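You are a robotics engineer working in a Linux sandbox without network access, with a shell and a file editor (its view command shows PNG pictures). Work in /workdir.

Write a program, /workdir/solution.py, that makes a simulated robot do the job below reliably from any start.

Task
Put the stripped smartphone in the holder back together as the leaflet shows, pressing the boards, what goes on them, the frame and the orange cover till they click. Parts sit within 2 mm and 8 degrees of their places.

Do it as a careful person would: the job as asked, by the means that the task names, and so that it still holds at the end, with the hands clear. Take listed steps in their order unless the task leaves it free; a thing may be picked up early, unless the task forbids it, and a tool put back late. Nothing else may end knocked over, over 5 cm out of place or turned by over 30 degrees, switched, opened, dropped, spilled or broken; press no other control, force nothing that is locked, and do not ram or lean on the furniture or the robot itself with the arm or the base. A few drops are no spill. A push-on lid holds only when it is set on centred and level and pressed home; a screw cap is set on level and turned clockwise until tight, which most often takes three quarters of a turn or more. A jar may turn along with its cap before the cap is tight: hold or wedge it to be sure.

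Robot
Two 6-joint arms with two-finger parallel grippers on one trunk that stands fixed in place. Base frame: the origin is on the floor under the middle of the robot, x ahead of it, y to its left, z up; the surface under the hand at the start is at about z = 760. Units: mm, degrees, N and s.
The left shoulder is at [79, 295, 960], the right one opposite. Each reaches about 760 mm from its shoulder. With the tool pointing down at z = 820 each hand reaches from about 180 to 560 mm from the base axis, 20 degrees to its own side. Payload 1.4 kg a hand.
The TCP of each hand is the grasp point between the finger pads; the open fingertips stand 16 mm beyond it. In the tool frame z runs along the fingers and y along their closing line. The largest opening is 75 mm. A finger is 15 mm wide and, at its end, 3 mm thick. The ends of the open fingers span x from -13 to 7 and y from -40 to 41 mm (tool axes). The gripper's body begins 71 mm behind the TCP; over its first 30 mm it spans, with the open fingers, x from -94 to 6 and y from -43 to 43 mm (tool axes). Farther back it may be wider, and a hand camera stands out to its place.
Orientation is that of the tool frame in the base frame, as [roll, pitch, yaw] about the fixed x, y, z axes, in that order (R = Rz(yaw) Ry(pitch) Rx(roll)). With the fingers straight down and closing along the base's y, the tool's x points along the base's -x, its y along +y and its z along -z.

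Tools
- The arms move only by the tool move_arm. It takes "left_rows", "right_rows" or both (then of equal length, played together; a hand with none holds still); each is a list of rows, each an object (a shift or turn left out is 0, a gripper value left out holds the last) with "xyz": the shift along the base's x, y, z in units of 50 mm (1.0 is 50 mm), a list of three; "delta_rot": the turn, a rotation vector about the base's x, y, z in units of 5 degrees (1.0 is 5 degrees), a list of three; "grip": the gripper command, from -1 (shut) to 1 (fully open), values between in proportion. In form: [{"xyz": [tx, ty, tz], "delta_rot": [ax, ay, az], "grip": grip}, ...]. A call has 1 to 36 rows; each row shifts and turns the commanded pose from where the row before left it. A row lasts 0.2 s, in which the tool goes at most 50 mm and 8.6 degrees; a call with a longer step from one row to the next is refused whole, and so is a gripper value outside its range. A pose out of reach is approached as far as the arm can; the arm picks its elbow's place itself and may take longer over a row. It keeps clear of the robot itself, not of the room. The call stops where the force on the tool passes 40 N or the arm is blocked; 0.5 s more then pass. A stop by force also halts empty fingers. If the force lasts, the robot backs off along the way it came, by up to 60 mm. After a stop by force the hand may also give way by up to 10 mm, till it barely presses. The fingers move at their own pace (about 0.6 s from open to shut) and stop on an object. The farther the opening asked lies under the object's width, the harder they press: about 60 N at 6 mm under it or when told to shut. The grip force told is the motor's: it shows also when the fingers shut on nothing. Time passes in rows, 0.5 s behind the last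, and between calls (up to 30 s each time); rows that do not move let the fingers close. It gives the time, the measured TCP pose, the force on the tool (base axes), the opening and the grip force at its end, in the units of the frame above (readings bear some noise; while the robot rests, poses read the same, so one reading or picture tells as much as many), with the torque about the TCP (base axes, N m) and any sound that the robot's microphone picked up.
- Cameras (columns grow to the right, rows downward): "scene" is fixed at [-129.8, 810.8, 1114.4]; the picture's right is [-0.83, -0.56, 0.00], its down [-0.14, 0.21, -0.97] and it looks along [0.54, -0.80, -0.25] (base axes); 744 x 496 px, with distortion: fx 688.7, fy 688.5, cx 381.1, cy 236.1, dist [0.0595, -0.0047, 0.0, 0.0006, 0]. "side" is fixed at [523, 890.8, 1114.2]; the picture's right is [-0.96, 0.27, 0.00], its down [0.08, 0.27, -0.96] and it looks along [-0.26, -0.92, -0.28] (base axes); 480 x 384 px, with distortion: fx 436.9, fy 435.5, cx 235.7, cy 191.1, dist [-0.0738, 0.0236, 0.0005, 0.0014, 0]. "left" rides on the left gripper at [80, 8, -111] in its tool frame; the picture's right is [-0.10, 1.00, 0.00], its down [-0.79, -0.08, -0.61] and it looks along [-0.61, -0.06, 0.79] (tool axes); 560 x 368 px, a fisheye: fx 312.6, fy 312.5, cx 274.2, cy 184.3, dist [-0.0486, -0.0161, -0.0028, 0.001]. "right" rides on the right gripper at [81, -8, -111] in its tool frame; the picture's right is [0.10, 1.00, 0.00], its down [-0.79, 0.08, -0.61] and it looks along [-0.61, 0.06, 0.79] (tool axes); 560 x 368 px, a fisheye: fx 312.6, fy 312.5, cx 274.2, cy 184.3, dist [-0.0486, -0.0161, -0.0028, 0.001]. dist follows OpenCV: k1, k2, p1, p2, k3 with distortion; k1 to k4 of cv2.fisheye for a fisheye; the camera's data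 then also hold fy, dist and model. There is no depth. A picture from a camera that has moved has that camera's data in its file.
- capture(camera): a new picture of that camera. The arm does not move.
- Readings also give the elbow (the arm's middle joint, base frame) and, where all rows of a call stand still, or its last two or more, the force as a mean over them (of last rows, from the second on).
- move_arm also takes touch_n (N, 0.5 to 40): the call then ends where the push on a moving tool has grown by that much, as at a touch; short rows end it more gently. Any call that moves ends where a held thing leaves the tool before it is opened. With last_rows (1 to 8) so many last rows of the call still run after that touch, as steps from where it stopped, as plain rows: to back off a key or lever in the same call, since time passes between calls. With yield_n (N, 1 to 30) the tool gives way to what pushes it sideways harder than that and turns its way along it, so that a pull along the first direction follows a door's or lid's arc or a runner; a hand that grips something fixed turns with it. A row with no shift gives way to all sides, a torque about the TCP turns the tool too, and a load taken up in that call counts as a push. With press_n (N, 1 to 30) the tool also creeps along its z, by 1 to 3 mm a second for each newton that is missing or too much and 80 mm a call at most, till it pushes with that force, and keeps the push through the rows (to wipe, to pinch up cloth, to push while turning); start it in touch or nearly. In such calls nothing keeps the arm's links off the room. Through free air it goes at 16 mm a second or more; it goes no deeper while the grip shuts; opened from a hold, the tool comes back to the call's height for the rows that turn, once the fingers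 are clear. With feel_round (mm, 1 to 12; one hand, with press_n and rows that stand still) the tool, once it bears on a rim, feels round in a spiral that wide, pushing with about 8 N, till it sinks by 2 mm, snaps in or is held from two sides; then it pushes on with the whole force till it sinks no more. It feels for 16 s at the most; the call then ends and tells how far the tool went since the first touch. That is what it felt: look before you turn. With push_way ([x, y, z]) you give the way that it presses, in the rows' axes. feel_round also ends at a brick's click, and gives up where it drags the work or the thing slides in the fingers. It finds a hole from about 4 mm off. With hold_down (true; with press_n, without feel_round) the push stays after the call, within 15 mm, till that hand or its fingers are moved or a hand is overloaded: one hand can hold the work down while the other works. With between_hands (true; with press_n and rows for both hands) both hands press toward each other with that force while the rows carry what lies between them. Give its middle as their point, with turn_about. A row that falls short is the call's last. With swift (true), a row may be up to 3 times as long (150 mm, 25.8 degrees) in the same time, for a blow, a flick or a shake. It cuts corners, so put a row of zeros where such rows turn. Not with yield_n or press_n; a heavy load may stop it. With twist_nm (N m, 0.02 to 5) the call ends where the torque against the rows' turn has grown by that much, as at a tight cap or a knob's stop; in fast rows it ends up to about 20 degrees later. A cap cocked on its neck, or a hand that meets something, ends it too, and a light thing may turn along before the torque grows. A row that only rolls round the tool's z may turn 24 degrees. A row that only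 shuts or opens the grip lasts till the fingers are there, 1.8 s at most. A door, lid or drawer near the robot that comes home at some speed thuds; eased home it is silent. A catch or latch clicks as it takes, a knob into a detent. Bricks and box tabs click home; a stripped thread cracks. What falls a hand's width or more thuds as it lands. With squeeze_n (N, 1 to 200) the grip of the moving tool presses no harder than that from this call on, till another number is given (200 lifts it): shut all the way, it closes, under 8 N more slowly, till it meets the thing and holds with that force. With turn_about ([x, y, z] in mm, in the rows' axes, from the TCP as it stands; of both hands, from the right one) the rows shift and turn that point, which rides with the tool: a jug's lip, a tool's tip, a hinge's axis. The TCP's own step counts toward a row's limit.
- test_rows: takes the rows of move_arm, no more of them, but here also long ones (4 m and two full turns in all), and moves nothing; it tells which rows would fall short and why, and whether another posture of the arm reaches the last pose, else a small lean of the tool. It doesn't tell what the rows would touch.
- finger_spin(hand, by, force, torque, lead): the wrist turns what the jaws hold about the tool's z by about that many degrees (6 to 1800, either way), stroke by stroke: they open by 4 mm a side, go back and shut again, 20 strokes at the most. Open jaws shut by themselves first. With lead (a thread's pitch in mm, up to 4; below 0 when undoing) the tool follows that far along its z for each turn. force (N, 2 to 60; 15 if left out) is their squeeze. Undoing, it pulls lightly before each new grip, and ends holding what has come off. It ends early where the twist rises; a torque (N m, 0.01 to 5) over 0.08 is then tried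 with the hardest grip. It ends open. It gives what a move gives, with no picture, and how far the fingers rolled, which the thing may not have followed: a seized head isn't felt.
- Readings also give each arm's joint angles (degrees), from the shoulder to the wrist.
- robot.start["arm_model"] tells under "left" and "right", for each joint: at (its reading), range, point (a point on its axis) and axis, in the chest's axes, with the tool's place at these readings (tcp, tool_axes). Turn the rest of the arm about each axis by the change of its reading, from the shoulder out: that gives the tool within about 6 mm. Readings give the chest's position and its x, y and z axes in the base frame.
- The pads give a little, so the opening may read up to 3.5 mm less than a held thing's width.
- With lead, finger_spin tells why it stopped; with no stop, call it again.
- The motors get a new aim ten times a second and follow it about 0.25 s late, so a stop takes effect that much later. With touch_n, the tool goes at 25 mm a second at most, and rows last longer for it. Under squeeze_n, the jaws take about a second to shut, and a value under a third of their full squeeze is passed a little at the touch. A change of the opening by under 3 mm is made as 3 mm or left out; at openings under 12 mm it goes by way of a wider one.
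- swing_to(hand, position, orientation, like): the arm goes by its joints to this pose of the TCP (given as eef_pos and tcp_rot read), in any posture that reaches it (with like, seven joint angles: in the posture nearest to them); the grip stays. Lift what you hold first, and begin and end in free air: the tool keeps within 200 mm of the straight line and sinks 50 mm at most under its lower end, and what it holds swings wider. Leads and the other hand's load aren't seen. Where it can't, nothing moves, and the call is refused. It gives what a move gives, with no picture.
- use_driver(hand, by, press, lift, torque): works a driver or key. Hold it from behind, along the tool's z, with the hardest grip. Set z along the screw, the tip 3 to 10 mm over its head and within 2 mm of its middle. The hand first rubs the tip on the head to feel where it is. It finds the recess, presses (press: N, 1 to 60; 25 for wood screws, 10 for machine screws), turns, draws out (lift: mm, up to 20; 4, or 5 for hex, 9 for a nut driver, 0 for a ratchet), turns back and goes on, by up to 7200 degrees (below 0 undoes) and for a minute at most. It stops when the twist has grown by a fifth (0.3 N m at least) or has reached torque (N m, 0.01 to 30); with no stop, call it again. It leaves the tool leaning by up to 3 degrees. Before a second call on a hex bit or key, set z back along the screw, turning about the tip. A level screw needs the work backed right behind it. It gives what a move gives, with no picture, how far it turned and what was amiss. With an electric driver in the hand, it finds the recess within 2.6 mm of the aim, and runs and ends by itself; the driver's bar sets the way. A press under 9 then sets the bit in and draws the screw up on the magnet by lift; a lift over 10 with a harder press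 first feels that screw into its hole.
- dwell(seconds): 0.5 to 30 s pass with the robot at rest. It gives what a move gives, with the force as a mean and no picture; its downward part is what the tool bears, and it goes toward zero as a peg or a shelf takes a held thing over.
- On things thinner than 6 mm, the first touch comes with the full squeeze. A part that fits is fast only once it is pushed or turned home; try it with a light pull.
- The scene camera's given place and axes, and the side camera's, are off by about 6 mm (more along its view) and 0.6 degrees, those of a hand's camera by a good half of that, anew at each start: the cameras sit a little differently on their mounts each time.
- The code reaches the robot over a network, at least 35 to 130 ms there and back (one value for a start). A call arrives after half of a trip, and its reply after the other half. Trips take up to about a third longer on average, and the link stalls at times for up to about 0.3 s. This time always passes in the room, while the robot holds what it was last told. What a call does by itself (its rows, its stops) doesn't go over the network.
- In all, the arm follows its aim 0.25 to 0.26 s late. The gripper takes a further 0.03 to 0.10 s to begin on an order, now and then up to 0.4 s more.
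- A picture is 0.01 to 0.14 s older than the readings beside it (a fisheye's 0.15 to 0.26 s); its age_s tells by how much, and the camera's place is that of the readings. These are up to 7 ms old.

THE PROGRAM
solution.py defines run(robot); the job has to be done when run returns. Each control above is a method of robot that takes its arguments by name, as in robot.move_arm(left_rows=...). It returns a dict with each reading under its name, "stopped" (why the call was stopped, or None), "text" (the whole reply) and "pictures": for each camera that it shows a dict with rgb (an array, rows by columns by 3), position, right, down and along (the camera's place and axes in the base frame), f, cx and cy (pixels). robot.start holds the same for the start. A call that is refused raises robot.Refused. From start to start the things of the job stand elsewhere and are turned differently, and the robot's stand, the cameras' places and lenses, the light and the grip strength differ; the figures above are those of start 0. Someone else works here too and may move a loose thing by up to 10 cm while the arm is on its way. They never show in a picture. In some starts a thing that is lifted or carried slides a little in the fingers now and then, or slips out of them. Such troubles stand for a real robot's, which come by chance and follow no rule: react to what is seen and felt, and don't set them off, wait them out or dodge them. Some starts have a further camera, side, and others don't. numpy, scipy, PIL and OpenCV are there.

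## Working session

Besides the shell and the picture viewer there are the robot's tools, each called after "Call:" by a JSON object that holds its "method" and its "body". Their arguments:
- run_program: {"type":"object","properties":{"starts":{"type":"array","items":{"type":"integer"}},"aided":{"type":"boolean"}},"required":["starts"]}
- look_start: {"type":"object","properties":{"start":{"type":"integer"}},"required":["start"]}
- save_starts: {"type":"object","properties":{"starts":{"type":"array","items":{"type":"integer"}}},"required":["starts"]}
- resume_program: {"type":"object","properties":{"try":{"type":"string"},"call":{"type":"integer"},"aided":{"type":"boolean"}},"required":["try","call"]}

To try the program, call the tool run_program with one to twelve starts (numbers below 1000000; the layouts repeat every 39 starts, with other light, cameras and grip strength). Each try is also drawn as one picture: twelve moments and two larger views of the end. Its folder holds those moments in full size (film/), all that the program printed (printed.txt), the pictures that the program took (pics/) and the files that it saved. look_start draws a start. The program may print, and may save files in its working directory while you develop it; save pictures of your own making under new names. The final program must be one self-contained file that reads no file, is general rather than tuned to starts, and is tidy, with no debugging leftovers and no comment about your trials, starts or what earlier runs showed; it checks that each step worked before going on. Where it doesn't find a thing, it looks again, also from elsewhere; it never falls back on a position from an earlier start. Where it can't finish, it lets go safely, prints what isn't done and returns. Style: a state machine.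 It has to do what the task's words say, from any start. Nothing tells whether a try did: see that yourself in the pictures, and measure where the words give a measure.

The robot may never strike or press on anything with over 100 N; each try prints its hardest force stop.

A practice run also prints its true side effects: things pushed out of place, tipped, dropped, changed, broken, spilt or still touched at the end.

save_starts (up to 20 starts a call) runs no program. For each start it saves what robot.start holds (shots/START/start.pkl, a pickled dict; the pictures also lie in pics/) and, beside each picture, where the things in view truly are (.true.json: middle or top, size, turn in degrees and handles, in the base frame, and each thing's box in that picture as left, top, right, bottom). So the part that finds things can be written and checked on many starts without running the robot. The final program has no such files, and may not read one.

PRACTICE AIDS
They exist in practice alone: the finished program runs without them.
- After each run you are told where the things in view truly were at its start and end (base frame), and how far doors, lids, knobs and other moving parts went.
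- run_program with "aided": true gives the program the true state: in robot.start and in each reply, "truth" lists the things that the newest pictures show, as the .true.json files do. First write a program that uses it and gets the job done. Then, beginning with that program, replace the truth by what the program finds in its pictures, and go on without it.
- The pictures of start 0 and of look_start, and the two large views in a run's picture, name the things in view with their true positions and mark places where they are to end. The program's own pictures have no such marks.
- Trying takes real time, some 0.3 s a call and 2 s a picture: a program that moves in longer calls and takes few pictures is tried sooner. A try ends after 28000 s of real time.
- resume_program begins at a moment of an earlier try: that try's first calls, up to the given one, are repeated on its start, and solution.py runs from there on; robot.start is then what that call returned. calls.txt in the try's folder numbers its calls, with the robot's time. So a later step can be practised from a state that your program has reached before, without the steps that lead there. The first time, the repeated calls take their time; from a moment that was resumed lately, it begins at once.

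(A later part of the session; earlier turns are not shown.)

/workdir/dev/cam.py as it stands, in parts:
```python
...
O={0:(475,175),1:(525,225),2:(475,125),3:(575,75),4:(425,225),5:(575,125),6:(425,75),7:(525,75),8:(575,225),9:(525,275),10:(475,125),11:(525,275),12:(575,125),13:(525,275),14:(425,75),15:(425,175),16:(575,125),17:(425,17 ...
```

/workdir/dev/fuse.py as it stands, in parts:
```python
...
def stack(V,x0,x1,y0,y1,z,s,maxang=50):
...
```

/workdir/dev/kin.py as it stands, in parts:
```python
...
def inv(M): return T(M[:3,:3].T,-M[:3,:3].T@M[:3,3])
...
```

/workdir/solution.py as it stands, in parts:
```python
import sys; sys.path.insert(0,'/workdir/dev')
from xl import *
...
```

View /tmp/a.png

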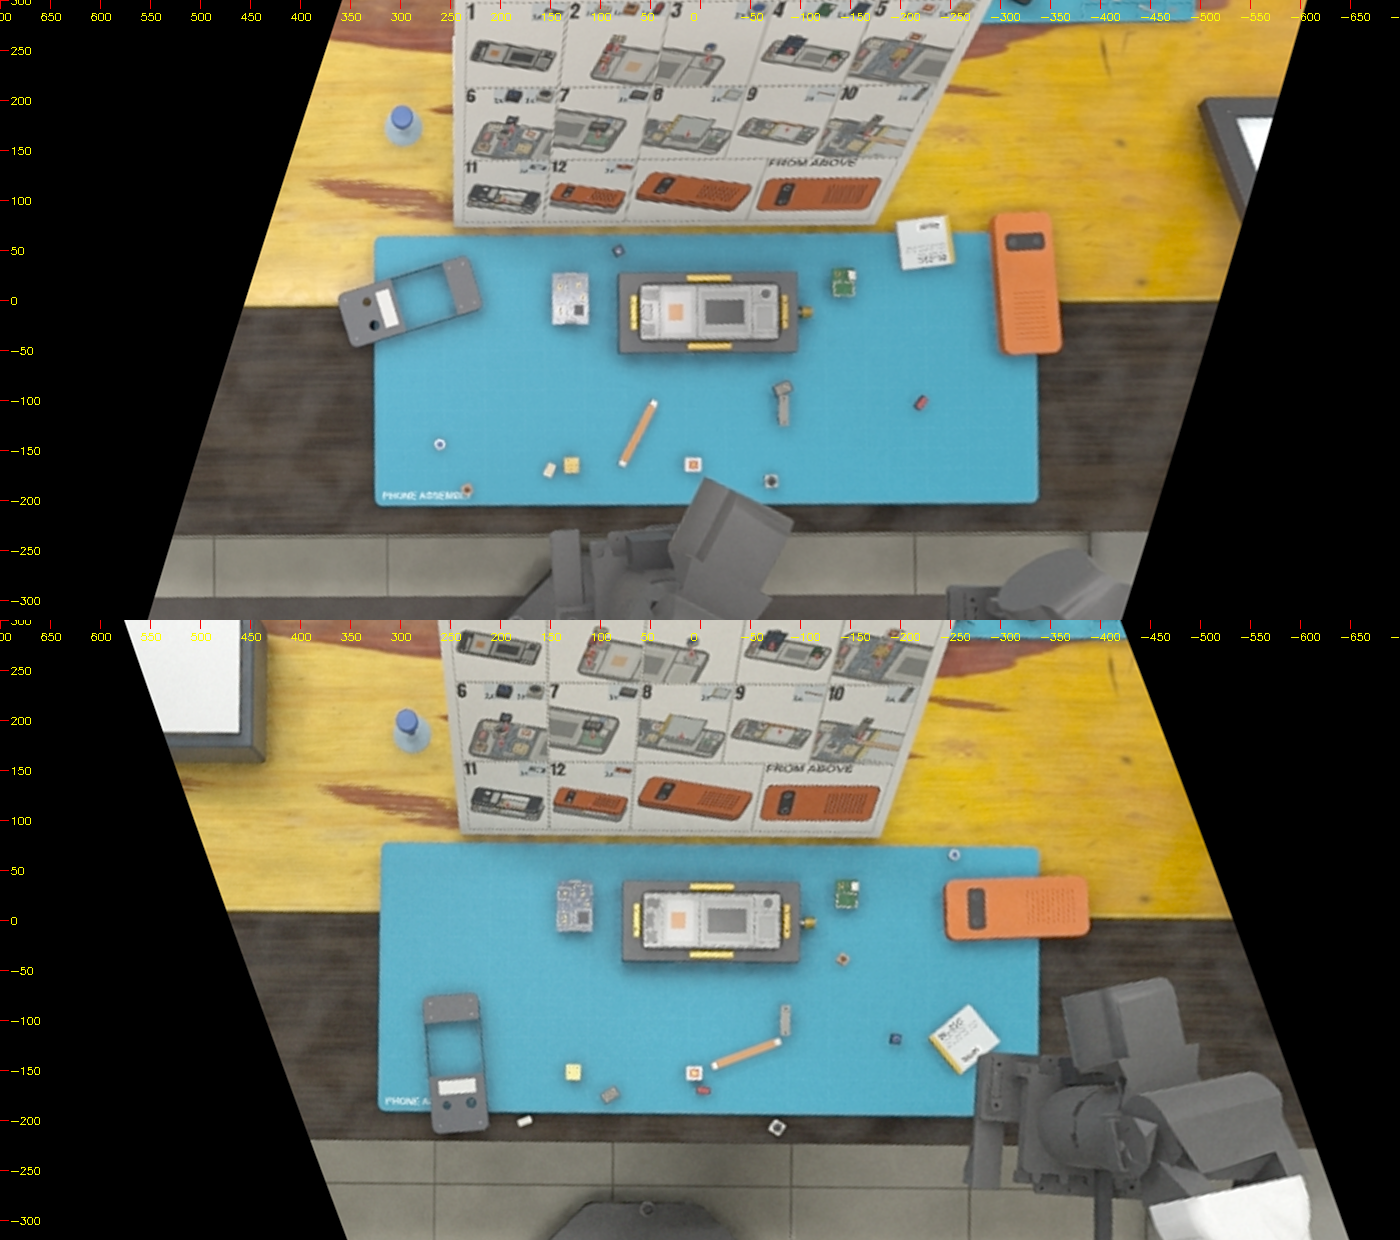

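```bash
mkdir -p /workdir/dev/src; cd /workdir/dev/src; cat > 10_geometry.py <<'E'
import enum
import itertools
import math
from dataclasses import dataclass, field

import cv2
import numpy as np
from scipy.spatial.transform import Rotation

cv2.setNumThreads(1)
DEG = math.pi / 180


# ---------------------------------------------------------------- geometry

def pose(rotation=None, place=(0, 0, 0)):
    m = np.eye(4)
    if rotation is not None:
        m[:3, :3] = rotation
    m[:3, 3] = place
    return m


def shift(x=0.0, y=0.0, z=0.0):
    return pose(None, (x, y, z))


def inverse(m):
    return pose(m[:3, :3].T, -m[:3, :3].T @ m[:3, 3])


def apply(m, points):
    return np.asarray(points, float) @ m[:3, :3].T + m[:3, 3]


def spin(axis, angle):
    """Rotation matrix about a unit axis (radians)."""
    x, y, z = axis
    c, s = math.cos(angle), math.sin(angle)
    t = 1 - c
    return np.array([[t * x * x + c, t * x * y - s * z, t * x * z + s * y],
                     [t * x * y + s * z, t * y * y + c, t * y * z - s * x],
                     [t * x * z - s * y, t * y * z + s * x, t * z * z + c]])


def turn(axis, degrees):
    """Pose that turns about the x, y or z axis."""
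    return pose(spin(np.eye(3)["xyz".index(axis)], degrees * DEG))


def from_vector(vector):
    angle = math.sqrt(vector @ vector)
    return spin(vector / angle, angle) if angle > 1e-12 else np.eye(3)


def to_vector(rotation):
    return cv2.Rodrigues(np.ascontiguousarray(rotation))[0].ravel() if np.trace(rotation) < 2.99 else \
        0.5 * np.array([rotation[2, 1] - rotation[1, 2], rotation[0, 2] - rotation[2, 0],
                        rotation[1, 0] - rotation[0, 1]]) * (1 + (3 - np.trace(rotation)) / 6)


def from_twist(twist):
    return pose(from_vector(twist[3:]), twist[:3])


def to_twist(m):
    return np.concatenate([m[:3, 3], to_vector(m[:3, :3])])


def apart(a, b):
    """Distance (mm) and angle (degrees) between two poses."""
    twist = to_twist(inverse(a) @ b)
    return np.linalg.norm(twist[:3]), np.linalg.norm(twist[3:]) / DEG


def heading(m):
    return math.atan2(m[1, 0], m[0, 0]) / DEG


def unit(vector):
    vector = np.asarray(vector, float)
    return vector / (np.linalg.norm(vector, axis=-1, keepdims=True) + 1e-12)


def certainty(mm, degrees):
    """Information matrix of a pose that is known to within these spreads."""
    spread = np.concatenate([np.broadcast_to(mm, 3), np.broadcast_to(degrees, 3) * DEG])
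    return np.diag(spread ** -2.0)


FINGERS_DOWN = pose(np.diag([-1.0, 1.0, -1.0]))


def hand_pose(place, bearing=0.0, lean=0.0):
    """The hand with its fingers closing level, leaning its tips out towards a bearing."""
    return shift(*place) @ turn("z", bearing) @ turn("y", -lean) @ FINGERS_DOWN
E
cat > 20_shapes.py <<'E'


# ---------------------------------------------------------------- edge models
# An edge model has a row for each sample point: place, direction, the way into the face that it
# bounds, the colour step expected on entering that face (zero: any), and the normals of the two
# faces that meet there.

UP = np.array([0.0, 0.0, 1.0])
ANY = (0, 0, 0)
BLUE, YELLOW, DARK, WOOD = np.array([[45, 130, 160], [200, 160, 40], [65, 65, 68], [150, 115, 50.0]])


def edge(a, b, inward, step=ANY, faces=(UP, UP), gap=2.0, trim=1.0):
    a, b = np.array(a, float), np.array(b, float)
    length = np.linalg.norm(b - a)
    trim = min(trim, length / 3)
    along = np.linspace(trim, length - trim, max(2, round((length - 2 * trim) / gap) + 1))
    rest = np.concatenate([unit(b - a), inward, unit(step), *faces])
    return np.hstack([a + along[:, None] * unit(b - a), np.tile(rest, (len(along), 1))])


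def outline(x0, x1, y0, y1, z, step=ANY, gap=2.0, trim=1.0):
    """The four edges of a level rectangle."""
    more = dict(step=step, gap=gap, trim=trim)
    return np.vstack([edge((x0, y0, z), (x0, y1, z), (1, 0, 0), **more),
                      edge((x1, y0, z), (x1, y1, z), (-1, 0, 0), **more),
                      edge((x0, y0, z), (x1, y0, z), (0, 1, 0), **more),
                      edge((x0, y1, z), (x1, y1, z), (0, -1, 0), **more)])


def moved(edges, m):
    vectors = edges.reshape(-1, 6, 3).copy()
    vectors[:, [0, 1, 2, 4, 5]] = vectors[:, [0, 1, 2, 4, 5]] @ m[:3, :3].T
    vectors[:, 0] += m[:3, 3]
    return vectors.reshape(-1, 18)


# ---------------------------------------------------------------- the bench
# The mat frame has its origin on the mat under the holder's middle, x away from the robot,
# y along the phone towards its camera end and z up.

TABLE_Z = -6.0
MAT = (-192.3, 80.7, -335.3, 335.3)
JAWS = [(31.1, 36.2, -21.4, 21.4), (-36.2, -31.1, -21.4, 21.4),
        (-16.4, 16.4, 72.0, 77.07), (-16.4, 16.4, -77.07, -72.0)]
JAW_Z = 19.9
HOLDER = (40.2, 88.6, 16.15)
FLOOR_Z = 20.1
LEAFLET_FOOT, LEAFLET_NORMAL, LEAFLET_SPAN = np.array([83.0, 0, -3]), np.array([-0.866, 0, 0.5]), (-170, 260)


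def bench_edges():
    x, y, z = HOLDER
    x0, x1, y0, y1 = MAT
    rows = [outline(*jaw, JAW_Z, YELLOW - DARK, gap=1.5) for jaw in JAWS]
    for inward, a, b in (((-1, 0, 0), (x, -y, z), (x, y, z)), ((0, 1, 0), (-x, -y, z), (x, -y, z)),
                         ((0, -1, 0), (-x, y, z), (x, y, z))):
        rows.append(edge(a, b, inward, DARK - BLUE, (np.array(inward),) * 2, gap=3.0, trim=3.0))
    for inward, a, b, beyond in (((-1, 0, 0), (x1, y0, 0), (x1, y1, 0), WOOD),
                                 ((1, 0, 0), (x0, y0, 0), (x0, y1, 0), DARK),
                                 ((0, 1, 0), (x0, y0, 0), (x1, y0, 0), DARK),
                                 ((0, -1, 0), (x0, y1, 0), (x1, y1, 0), DARK)):
        rows.append(edge(a, b, inward, BLUE - beyond, gap=7.0, trim=15.0))
    return np.vstack(rows)


BENCH_EDGES = bench_edges()

# ---------------------------------------------------------------- the hand
# In the tool frame the straight side of the fingers faces the camera (+x) and they end at z = 16.

TIP_Z, TIP_HALF = 16.0, 6.0
FINGER = dict(tip=1.7, knee_z=-8.0, knee=6.0, root=22.0, flare=31.0, gap=0.0)


def finger_corners(opening, side):
    rings = [(TIP_HALF, TIP_Z, 2.0), (-TIP_HALF, TIP_Z, 2.0), (TIP_HALF, -8, 6.5), (-28, -8, 6.5),
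             (TIP_HALF, -60, 25), (-90, -60, 20)]
    return np.array([[x, side * (opening / 2 + y), z] for x, z, thick in rings for y in (0, thick)])


def finger_edges(opening):
    f, rows = FINGER, []
    darker = dict(step=(-0.4, -1, -1), gap=1.5)
    for side in (-1, 1):
        def at(x, y, z):
            return x, side * (opening / 2 + y), z
        front, inner = (np.eye(3)[0],) * 2, (np.array([0, -side, 0]),) * 2
        rows += [edge(at(TIP_HALF, f["tip"], TIP_Z), at(TIP_HALF, f["knee"], f["knee_z"]), inner[0], faces=front, **darker),
                 edge(at(TIP_HALF, f["knee"], f["knee_z"]), at(TIP_HALF, f["root"], -45), inner[0], faces=front, **darker),
                 edge(at(TIP_HALF, 0, TIP_Z), at(TIP_HALF, f["tip"], TIP_Z), -UP, faces=front, **darker),
                 edge(at(TIP_HALF, 0, TIP_Z), at(-TIP_HALF, 0, TIP_Z), -UP, faces=inner, **darker),
                 edge(at(-TIP_HALF, 0, TIP_Z), at(-f["flare"], f["gap"], -14), front[0], faces=inner, **darker)]
    return np.vstack(rows)
E
cat > 30_view.py <<'E'


# ---------------------------------------------------------------- pictures

class View:
    """A picture with its lens and its camera's pose."""

    def __init__(self, picture):
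        self.rgb = picture["rgb"]
        self.focal = np.array([picture["f"], picture.get("fy", picture["f"])])
        self.centre = np.array([picture["cx"], picture["cy"]])
        self.dist = np.array(picture.get("dist", np.zeros(5)), float)
        self.fisheye = picture.get("model") == "fisheye"
        axes = np.array([picture["right"], picture["down"], picture["along"]]).T
        self.camera = pose(Rotation.from_matrix(axes).as_matrix(), picture["position"])
        self.free = np.zeros(self.rgb.shape[:2], bool)
        self.free[4:-4, 4:-4] = True

    def lens(self, points):
        """Pixels of points in the camera's frame."""
        k, flat, depth = self.dist, points[..., :2], points[..., 2:]
        if self.fisheye:
            radius = np.linalg.norm(flat, axis=-1, keepdims=True) + 1e-9
            angle = np.minimum(np.arctan2(radius, depth), 1.3)
            a2 = angle * angle
            flat = flat * angle * (1 + a2 * (k[0] + a2 * (k[1] + a2 * (k[2] + a2 * k[3])))) / radius
        else:
            flat = np.clip(flat / np.maximum(depth, 1e-3), -1.2, 1.2)
            r2 = (flat * flat).sum(-1, keepdims=True)
            flat = flat * (1 + r2 * (k[0] + r2 * k[1]))
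        return flat * self.focal + self.centre

    def pixels(self, points):
        return self.lens(apply(inverse(self.camera), points))

    def shows(self, pixels):
        rows, columns = self.free.shape
        u = np.clip(np.rint(pixels[..., 0]).astype(int), 0, columns - 1)
        v = np.clip(np.rint(pixels[..., 1]).astype(int), 0, rows - 1)
        return self.free[v, u]

    def colours(self, pixels, image=None):
        flat = pixels.astype(np.float32).reshape(-1, pixels.shape[-2], 2)
        image = self.rgb.astype(np.float32) if image is None else image
        parts = [cv2.remap(image, flat[i:i + 30000], None, cv2.INTER_LINEAR) for i in range(0, len(flat), 30000)]
        return np.concatenate(parts).reshape(*pixels.shape[:-1], -1)

    def plan(self, x, y, z):
        """Colours on a level grid (rows x, columns y), and where they are seen."""
        pixels = self.pixels(np.stack(np.broadcast_arrays(x[:, None], y[None], z), -1))
        return self.colours(pixels), self.shows(pixels)

    def hide_hand(self, mount, opening, margin):
        hidden = np.zeros(self.free.shape, np.uint8)
        for side in (-1, 1):
            corners = self.lens(apply(inverse(mount), finger_corners(opening, side)))
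            for piece in (corners[:8], corners[4:]):
                cv2.fillConvexPoly(hidden, cv2.convexHull(np.rint(piece).astype(np.int32)), 1)
        hidden = cv2.dilate(hidden, cv2.getStructuringElement(cv2.MORPH_ELLIPSE, (2 * margin + 1,) * 2))
        v, u = np.indices(hidden.shape)
        self.free = (hidden == 0) & (np.hypot(u - self.centre[0], v - self.centre[1]) < 0.9 * self.focal[0])
        self.free &= (v > 3) & (v < self.centre[1] + 0.3 * self.focal[1]) & (u > 3) & (u < u.max() - 3)


def find_edges(view, placed, edges, reach):
    """Looks across each visible model edge for the picture's edge.

    Returns its offsets (pixels), their strengths, and the offsets' slopes for a twist of the model.
    """
    to_camera = inverse(view.camera) @ placed
    sight = unit(inverse(to_camera)[:3, 3] - edges[:, :3])
    edges = edges[((sight * edges[:, 12:15]).sum(1) > 0.03) | ((sight * edges[:, 15:18]).sum(1) > 0.03)]
    points = apply(to_camera, edges[:, :3])
    pixels = view.lens(points)
    seen = view.shows(pixels)
    edges, points, pixels = edges[seen], points[seen], pixels[seen]
    if not len(edges):
        return np.zeros(0), np.zeros(0), np.zeros((0, 6))
    slopes = np.stack([view.lens(points + 0.01 * axis) - pixels for axis in to_camera[:3, :3].T], 1) / 0.01
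    along = unit((slopes * edges[:, 3:6, None]).sum(1))
    across = np.stack([-along[:, 1], along[:, 0]], 1)
    across *= np.where(((slopes * edges[:, 6:9, None]).sum(1) * across).sum(1) < 0, -1, 1)[:, None]
    steps = np.arange(-reach - 1, reach + 1.01, 0.5)
    grid = (pixels[:, None, None] + steps[:, None, None] * across[:, None, None]
            + np.array([-1.0, 0, 1])[:, None] * along[:, None, None]).astype(np.float32)
    profile = cv2.remap(view.rgb.astype(np.float32), grid.reshape(len(edges), -1, 2), None, cv2.INTER_CUBIC)
    profile = profile.reshape(len(edges), len(steps), 3, 3).mean(2)
    change, steps = profile[:, 2:] - profile[:, :-2], steps[1:-1]
    size = np.linalg.norm(change, axis=2) + 1e-6
    expected = np.maximum((change * edges[:, None, 9:12]).sum(2), 0) ** 2 / size
    response = np.where(edges[:, 9:12].any(1)[:, None], expected, size)
    before, middle, after = response[:, :-2], response[:, 1:-1], response[:, 2:]
    merit = np.where((middle >= before) & (middle >= after), middle, 0) * np.exp(-0.5 * (steps[1:-1] / reach) ** 2)
    best = np.arange(len(edges)), merit.argmax(1)
    a, b, c = before[best], middle[best], after[best]
    offsets = steps[1:-1][best[1]] + 0.25 * np.clip((a - c) / (a - 2 * b + c - 1e-9), -1, 1)
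    slopes = (slopes * across[:, None]).sum(2)
    return offsets, np.where(merit[best] > 0, b, 0), np.hstack([slopes, np.cross(edges[:, :3], slopes)])


@dataclass
class Fit:
    pose: np.ndarray
    information: np.ndarray
    matched: float      # how many sample points lie on an edge of the picture
    share: float        # and what part of the visible ones that is


def fit_edges(sights, start, information, reaches, expected=None):
    """The pose at which edge models lie best on their pictures; sights are (view, edges) pairs."""
    expected = start if expected is None else expected
    placed, total, matched, count = start, information, 0.0, 0
    for reach in reaches:
        offsets, strengths, slopes = map(np.concatenate, zip(*(
            find_edges(view, placed, edges, reach) for view, edges in sights)))
        trust = strengths ** 2 / (strengths ** 2 + 6.0 ** 2)
        strayed, twist = to_twist(inverse(expected) @ placed), np.zeros(6)
        for width in (0.8, 0.6, 0.4, 0.3, 0.3):
            weights = 4 * trust / (1 + ((offsets - slopes @ twist) / max(width * reach, 0.5)) ** 2) ** 2
            total = (slopes * weights[:, None]).T @ slopes + information
            twist = np.linalg.solve(total, slopes.T @ (weights * offsets) - information @ strayed)
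        placed = placed @ from_twist(twist)
        matched, count = (trust * (np.abs(offsets - slopes @ twist) < 0.7)).sum(), len(offsets)
    return Fit(placed, total, matched, matched / max(count, 1))


def blueness(colours):
    """From 0 to 1: how much a colour is the mat's."""
    red, green, blue = np.moveaxis(colours, -1, 0)
    cool = (np.minimum(green, blue) - red) / (np.maximum(green, blue) + 25)
    even = green / (blue + 1)
    return np.clip((cool - 0.14) / 0.14, 0, 1) * np.clip((even - 0.58) / 0.1, 0, 1) * np.clip((1.25 - even) / 0.15, 0, 1)


def find_mat(views, height):
    """The mat frame in the base frame, roughly, from pictures whose cameras are in the base frame."""
    cell, best = 5.0, (0.0, None)
    x, y = np.arange(-100, 1100, cell), np.arange(-800, 800, cell)
    votes = np.zeros((len(x), len(y)), np.float32)
    for view in views:
        colours, seen = view.plan(x, y, height)
        blue = blueness(colours)
        votes += seen * (blue - 0.5 * (1 - blue) * (colours[..., 0] > 1.3 * colours[..., 2] + 10) - 0.1)
    u, v = np.meshgrid(np.arange(-50, 51) * cell, np.arange(-80, 81) * cell, indexing="ij")
    for bearing in range(-12, 13, 2):
        local = apply(turn("z", -bearing), np.stack([u, v, 0 * u], -1))
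        depth = np.minimum.reduce([local[..., 0] - MAT[0], MAT[1] - local[..., 0],
                                   local[..., 1] - MAT[2], MAT[3] - local[..., 1]])
        pattern = (np.clip(depth / cell, -1, 1) * (depth > -40)).astype(np.float32)
        scores = cv2.matchTemplate(votes, pattern, cv2.TM_CCORR) / (pattern > 0).sum()
        i, j = np.unravel_index(scores.argmax(), scores.shape)
        if scores[i, j] > best[0]:
            best = scores[i, j], shift(x[i + 50], y[j + 80], height) @ turn("z", bearing)
    return best[1] if best[0] > 0.25 else None


def find_bench(view):
    """Guesses at the bench's pose in a view whose camera pose may be far off."""
    cell = 2.0
    x, y = np.arange(-260, 150, cell), np.arange(-400, 400, cell)
    u, v = np.meshgrid(x[20:-20], y[20:-20], indexing="ij")
    low, low_seen = view.plan(x, y, 0.0)
    high, high_seen = view.plan(x, y, JAW_Z)
    blue = (blueness(low) - 0.5) * low_seen
    yellow = np.clip(5 * (high[..., 1] - high[..., 2]) / (high.sum(-1) + 30), 0, 1) * high_seen
    guesses = []
    for bearing in (-6, -3, 0, 3, 6):
        a, b, _ = np.moveaxis(apply(turn("z", -bearing), np.stack([u, v, 0 * u], -1)), -1, 0)
        depth = np.minimum.reduce([a - MAT[0], MAT[1] - a, b - MAT[2], MAT[3] - b])
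        jaws = sum(((a > x0 - 1) & (a < x1 + 1) & (b > y0) & (b < y1)) for x0, x1, y0, y1 in JAWS).astype(np.float32)
        patterns = ((blue, np.clip(depth / 6, -1, 1) * (np.abs(depth) < 25)),
                    (yellow, 12 * (cv2.GaussianBlur(jaws, (0, 0), 1) - cv2.GaussianBlur(jaws, (0, 0), 3))))
        scores = [cv2.matchTemplate(image.astype(np.float32), pattern.astype(np.float32), cv2.TM_CCORR)
                  for image, pattern in patterns]
        for score in (scores[0] + scores[1], scores[1]):
            i, j = np.unravel_index(score.argmax(), score.shape)
            guesses.append(shift((i - 20) * cell, (j - 20) * cell) @ turn("z", bearing))
    return guesses
E
cat > 40_arm.py <<'E'


# ---------------------------------------------------------------- an arm

class Trouble(Exception):
    """A step that didn't go as planned."""


class Chain:
    """An arm's joints as its motors reckon them, in the base frame."""

    def __init__(self, start, name):
        model = start["arm_model"][name]
        chest = pose(np.array(start["chest axes"]).T, start["chest position"])
        self.used = [i for i, (low, high) in enumerate(model["range"]) if high > low]
        self.zero = np.array(model["at"])[self.used] * DEG
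        self.limits = np.array(model["range"])[self.used].T * DEG
        self.points = apply(chest, model["point"])[self.used]
        self.axes = unit(np.array(model["axis"]) @ chest[:3, :3].T)[self.used]
        self.tool = chest @ pose(np.array(model["tool_axes"]).T, model["tcp"])
        self.tool[:3, :3] = Rotation.from_matrix(self.tool[:3, :3]).as_matrix()

    def forward(self, q):
        """The tool's pose and its Jacobian."""
        rotation, place, axes, points = np.eye(3), np.zeros(3), [], []
        for axis, point, angle in zip(self.axes, self.points, q - self.zero):
            axes.append(rotation @ axis)
            points.append(rotation @ point + place)
            rotation = rotation @ spin(axis, angle)
            place = points[-1] - rotation @ point
        tool = pose(rotation, place) @ self.tool
        a, r = np.array(axes).T, (tool[:3, 3] - np.array(points)).T
        return tool, np.array([a[1] * r[2] - a[2] * r[1], a[2] * r[0] - a[0] * r[2], a[0] * r[1] - a[1] * r[0], *a])

    def solve(self, goal, q, margin=0.0):
        """Joint angles for a pose, sought from q on; None where it is out of reach."""
        weights, last = np.array([1, 1, 1, 200, 200, 200.0]), math.inf
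        for count in range(60):
            tool, jacobian = self.forward(q)
            miss = np.concatenate([goal[:3, 3] - tool[:3, 3], to_vector(goal[:3, :3] @ tool[:3, :3].T)]) * weights
            size = np.linalg.norm(miss)
            if size < 0.01:
                return q
            if count > 8 and size > 0.97 * last:
                break
            a, last = jacobian * weights[:, None], size
            change = np.linalg.solve(a.T @ a + np.eye(6) * (0.1 + 5 * size), a.T @ miss)
            q = np.clip(q + change * min(1, 0.5 / np.abs(change).max()), self.limits[0] + margin, self.limits[1] - margin)
        return None


class Arm:
    """One arm with its hand and camera. Poses are those of the true hand, in the mat frame.

    A Kalman filter learns from each picture of the bench how the true hand differs from the
    readings: the base's pose, joint offsets, sag, the tool's seat and the joints' passing play.
    """

    BASE, OFFSET, SAG, SEAT, PLAY = slice(0, 6), slice(6, 12), slice(12, 15), slice(15, 21), slice(21, 27)
    PLAY_SPREAD = np.array([0.16, 0.1, 0.12, 0.2, 0.25, 0.25]) * DEG
    FRICTION = np.array([0.3, 0.7, 0.45, 0.5, 0.45, 0.4]) * DEG
    STIFFNESS = np.array([80, 80, 80, 10, 10, 10.0]) * 1000     # N mm a radian
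    FULL_OPENING = 75.0

    def __init__(self, robot, name):
        self.robot, self.name = robot, name
        self.side = 1 if name == "left" else -1
        self.chain = Chain(robot.start, name)
        self.read(robot.start)
        self.aim = self.q.copy()
        self.mount = inverse(self.reading) @ View(robot.start["pictures"][name]).camera
        self.base = np.eye(4)
        self.state = np.zeros(27)
        self.spread = np.diag(np.concatenate([
            [15, 15, 4, 0.3 * DEG, 0.3 * DEG, 3 * DEG], np.array([1, 1, 1.5, 2.5, 2.5, 2.5]) * DEG,
            np.full(3, 0.7 * DEG), [1, 1, 1, 0.5 * DEG, 0.5 * DEG, 0.5 * DEG], self.PLAY_SPREAD]) ** 2)
        self.seen_at = self.q.copy()
        self.bias = np.zeros(6)

    # -- where the hand is

    def read(self, reply):
        self.reply = reply
        angles = Rotation.from_euler("xyz", reply[self.name + "_tcp_rot"], degrees=True)
        self.reading = pose(angles.as_matrix(), reply[self.name + "_eef_pos"])
        joints = np.array(reply[self.name + "_joint angles"])[self.chain.used] * DEG
        finer = self.chain.solve(self.reading, joints, -0.1)
        self.q = joints if finer is None else finer
        self.opening = reply[self.name + "_width"]

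    def slack(self, q, state):
        """True joint angles less the read ones."""
        slack = state[self.OFFSET] + state[self.PLAY]
        slack[1:4] += state[self.SAG] * [math.sin(q[1]) + math.sin(q[1] + q[2]) - 1.5,
                                        math.sin(q[1] + q[2]) - 0.8, math.cos(q[1] + q[2] + q[3]) + 0.9]
        return slack

    def hand_at(self, q, state=None):
        state = self.state if state is None else state
        tool = self.chain.forward(q + self.slack(q, state))[0]
        return from_twist(state[self.BASE]) @ self.base @ tool @ from_twist(state[self.SEAT])

    @property
    def hand(self):
        return self.hand_at(self.q)

    @property
    def shoulder(self):
        return apply(self.base, self.chain.points[0])

    def joints_for(self, hand, near=None, margin=2.0):
        """The readings at which the true hand has this pose, or None."""
        tool = inverse(from_twist(self.state[self.BASE]) @ self.base) @ hand @ inverse(from_twist(self.state[self.SEAT]))
        if near is None:
            out = tool[:3, 3] - 44 * tool[:3, 0] - 170 * tool[:3, 2] - self.chain.points[0]
            bearing = math.atan2(out[1], out[0])
            roll = (math.atan2(-tool[0, 1], tool[1, 1]) - bearing + math.pi) % (2 * math.pi) - math.pi
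            near = np.array([bearing * self.chain.axes[0, 2], 0.8, 1.2, 1.1, 1.57, roll * self.chain.axes[5, 2]])
        q = self.chain.solve(tool, near, -4 * DEG)
        if q is None:
            return None
        q = q - self.slack(q, self.state)
        low, high = self.chain.limits
        return q if np.all(q > low + margin * DEG) and np.all(q < high - margin * DEG) else None

    def capture(self):
        """A picture from the hand's camera, with the readings that belong to it."""
        view = View(self.robot.capture(camera=self.name)["pictures"][self.name])
        view.q, view.opening = self.q, self.opening
        return view

    def locate(self, view, edges):
        """Finds the bench in a picture, learns from it, and gives the view its true camera pose."""
        kept = np.ones(27)
        kept[self.PLAY] = 0.9 * np.exp(-np.abs(view.q - self.seen_at) / (1.5 * DEG))
        self.state, self.spread, self.seen_at = self.state * kept, self.spread * np.outer(kept, kept), view.q
        self.spread[self.PLAY, self.PLAY] += np.diag((1 - kept[self.PLAY] ** 2) * self.PLAY_SPREAD ** 2)
        hand = self.hand_at(view.q)
        view.camera = hand @ self.mount
        view.hide_hand(self.mount, view.opening, 3)
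        slopes = np.array([to_twist(hand @ inverse(self.hand_at(view.q, self.state + nudge))) / 1e-4
                           for nudge in 1e-4 * np.eye(27)]).T
        information = np.linalg.inv(slopes @ self.spread @ slopes.T)
        fit = fit_edges([(view, edges)], np.eye(4), information, (6, 4, 2.5, 1.5))
        if fit.share < 0.5 or np.trace(np.linalg.inv(information)[:3, :3]) > 10 ** 2:
            tries = [fit_edges([(view, edges)], guess, information, (10, 7, 4, 2.5, 1.5), np.eye(4))
                     for guess in find_bench(view)]
            fit = max([fit] + tries, key=lambda f: f.matched)
        view.located = fit.matched > 40 and fit.share > 0.3
        view.fit = fit
        if view.located:
            gain = self.spread @ slopes.T @ information
            self.state = self.state + gain @ to_twist(fit.pose)
            self.spread = self.spread - gain @ (np.linalg.inv(information) - np.linalg.inv(fit.information)) @ gain.T
            self.spread = (self.spread + self.spread.T) / 2
            view.camera = inverse(fit.pose) @ view.camera
            left = inverse(self.hand_at(view.q)) @ view.camera @ inverse(self.mount)
            self.state[self.SEAT] = to_twist(from_twist(self.state[self.SEAT]) @ left)
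        view.hand = view.camera @ inverse(self.mount)
        return view

    def find_mount(self, views):
        """Learns from the fingers' outlines how the camera truly sits on the hand."""
        for view in views:
            view.camera = self.mount
        sights = [(view, finger_edges(view.opening)) for view in views]
        tries = [fit_edges(sights, shift(x, y), certainty(4.0, 0.4), (10, 7, 4, 2.5, 1.5), np.eye(4))
                 for x in (-6, 0, 6) for y in (-5, 0, 5)]
        fit = max(tries, key=lambda f: f.matched)
        self.mount = inverse(fit.pose) @ self.mount
        return fit

    # -- moving

    def play(self, path, opening=None, **options):
        """Sends joint angles as rows."""
        last = self.chain.forward(self.aim)[0]
        rows = []
        for q in path:
            tool = self.chain.forward(q)[0]
            rows.append({"xyz": ((tool[:3, 3] - last[:3, 3]) / 50).tolist(),
                         "delta_rot": (to_vector(tool[:3, :3] @ last[:3, :3].T) / (5 * DEG)).tolist()})
            last = tool
        if opening is not None:
            rows[0]["grip"] = float(np.clip(2 * opening / self.FULL_OPENING - 1, -1, 1))
        self.sounds = ""
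        for i in range(0, len(rows), 36):
            self.read(self.robot.move_arm(**{self.name + "_rows": rows[i:i + 36]}, **options))
            self.sounds += str(self.reply.get("sound", ""))
            if self.reply["stopped"]:
                break
        self.aim = np.array(path[-1])

    def ramp(self, start, end, speed=35.0):
        """Joint angles from one posture to another, in steps that a row can make."""
        knots = [self.chain.forward(start + (end - start) * part)[0] for part in np.linspace(0, 1, 7)]
        steps = np.array([apart(a, b) for a, b in zip(knots, knots[1:])])
        count = max(1, math.ceil(6.3 * (steps / (speed, min(7.5, speed))).max()))
        return [start + (end - start) * i / count for i in range(1, count + 1)]

    def shiver(self, q, rows=10, size=1.8):
        """Rows that shake about a posture ever less, so that friction leaves the joints there."""
        return [q + (-1) ** i * self.FRICTION * size * (1 - 0.75 * i / rows) for i in range(rows)] + [q]
E
cd ..; cat > devrun.py <<'E'
"""dev harness: loads src/*.py into one namespace, records every call"""
import glob,pickle,os,time,sys,traceback
sys.path.insert(0,'/workdir/dev')
def load(d='/workdir/dev/src'):
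    import types
    m=types.ModuleType('sol');sys.modules['sol']=m
    for f in sorted(glob.glob(d+'/*.py')): exec(compile(open(f).read(),f,'exec'),m.__dict__)
    return m
class Rec:
    def __init__(s,robot):
        s.robot=robot;s.start=robot.start;s.Refused=robot.Refused;s.n=0;s.f=open('rec.pkl','wb');s.put('start',{},robot.start);s.t=0;s.truth=robot.start.get('truth')
    def put(s,name,kw,r): pickle.dump((name,kw,r),s.f);s.f.flush()
    def __getattr__(s,name):
        def call(**kw):
            s.n+=1
            try: r=getattr(s.robot,name)(**kw)
            except s.Refused as e: s.put(name,kw,{'refused':str(e)}); raise
            s.t=r.get('t',s.t);s.put(name,kw,r)
            if r.get('truth'): s.truth=r['truth']
            return r
        return call
def records(run):
    f=open(f'/workdir/runs/{run}/rec.pkl','rb')
    while True:
        try: yield pickle.load(f)
        except EOFError: return
def startno(): return int(os.getcwd().split('start')[-1].split('_')[0])
E
cat > t_mat.py <<'E'
from devrun import *
import numpy as np
from cam import O
S=load()
for s in range(39):
    st=pickle.load(open(f'../shots/{s}/start.pkl','rb'));t=time.time()
    V={c:S.View(p) for c,p in st['pictures'].items() if c!='side'}
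    for h in('left','right'):
        a=S.Arm(type('R',(),dict(start=st)),h);V[h].hide_hand(a.mount,75,10)
    m=S.find_mat(V.values(),766)
    print(s,None if m is None else ((m[:2,3]-np.array(O[s])+[15,135]).round().tolist(),round(S.heading(m))),end='; ')
print(time.time()-t)
E
python3 t_mat.py
```

```text
0 ([5.0, 15.0], 0); 1 ([0.0, 0.0], 2); 2 ([-10.0, 0.0], -2); 3 ([-10.0, 0.0], -2); 4 ([5.0, 0.0], 0); 5 ([-5.0, 15.0], 0); 6 ([0.0, 5.0], -2); 7 ([-10.0, 30.0], -2); 8 ([5.0, 40.0], 2); 9 ([-10.0, 10.0], 0); 10 ([0.0, 5.0], 2); 11 ([-5.0, 15.0], 2); 12 ([5.0, 10.0], 2); 13 ([-5.0, 0.0], 0); 14 ([-5.0, 0.0], 0); 15 ([5.0, 0.0], 2); 16 ([-5.0, 15.0], 0); 17 ([0.0, 0.0], 2); 18 ([-5.0, 15.0], 2); 19 ([-15.0, -5.0], 0); 20 ([-10.0, 15.0], 0); 21 ([-10.0, -5.0], -2); 22 ([-10.0, 0.0], 0); 23 ([-15.0, 0.0], -2); 24 ([-5.0, -15.0], 0); 25 ([5.0, -5.0], -4); 26 ([-5.0, 10.0], -4); 27 ([0.0, -5.0], -2); 28 ([-5.0, 15.0], 0); 29 ([0.0, -15.0], 2); 30 ([0.0, 10.0], 2); 31 ([-15.0, 0.0], -2); 32 ([-10.0, 0.0], 0); 33 ([-10.0, 30.0], -2); 34 ([-10.0, 30.0], 2); 35 ([-15.0, -10.0], -2); 36 ([10.0, 55.0], 2); 37 ([5.0, -5.0], 2); 38 ([-5.0, -15.0], -2); 0.09770941734313965
```

```bash
cd /workdir; ls; ls dev dev/src; wc -l dev/src/*
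```

```text
dev
pics
runs
shots
solution.py
start0
t2.py
truth_tab.py
dev:
__pycache__
ba.pkl
ba.py
cal.py
cam.py
devrun.py
dyn.py
dyn2.py
edge.py
fuse.py
kin.py
leaf.py
mont.py
reach.py
src
t_mat.py
truth.py
views.pkl
xl.py

dev/src:
10_geometry.py
20_shapes.py
30_view.py
40_arm.py
   96 dev/src/10_geometry.py
   94 dev/src/20_shapes.py
  178 dev/src/30_view.py
  203 dev/src/40_arm.py
  571 total
```

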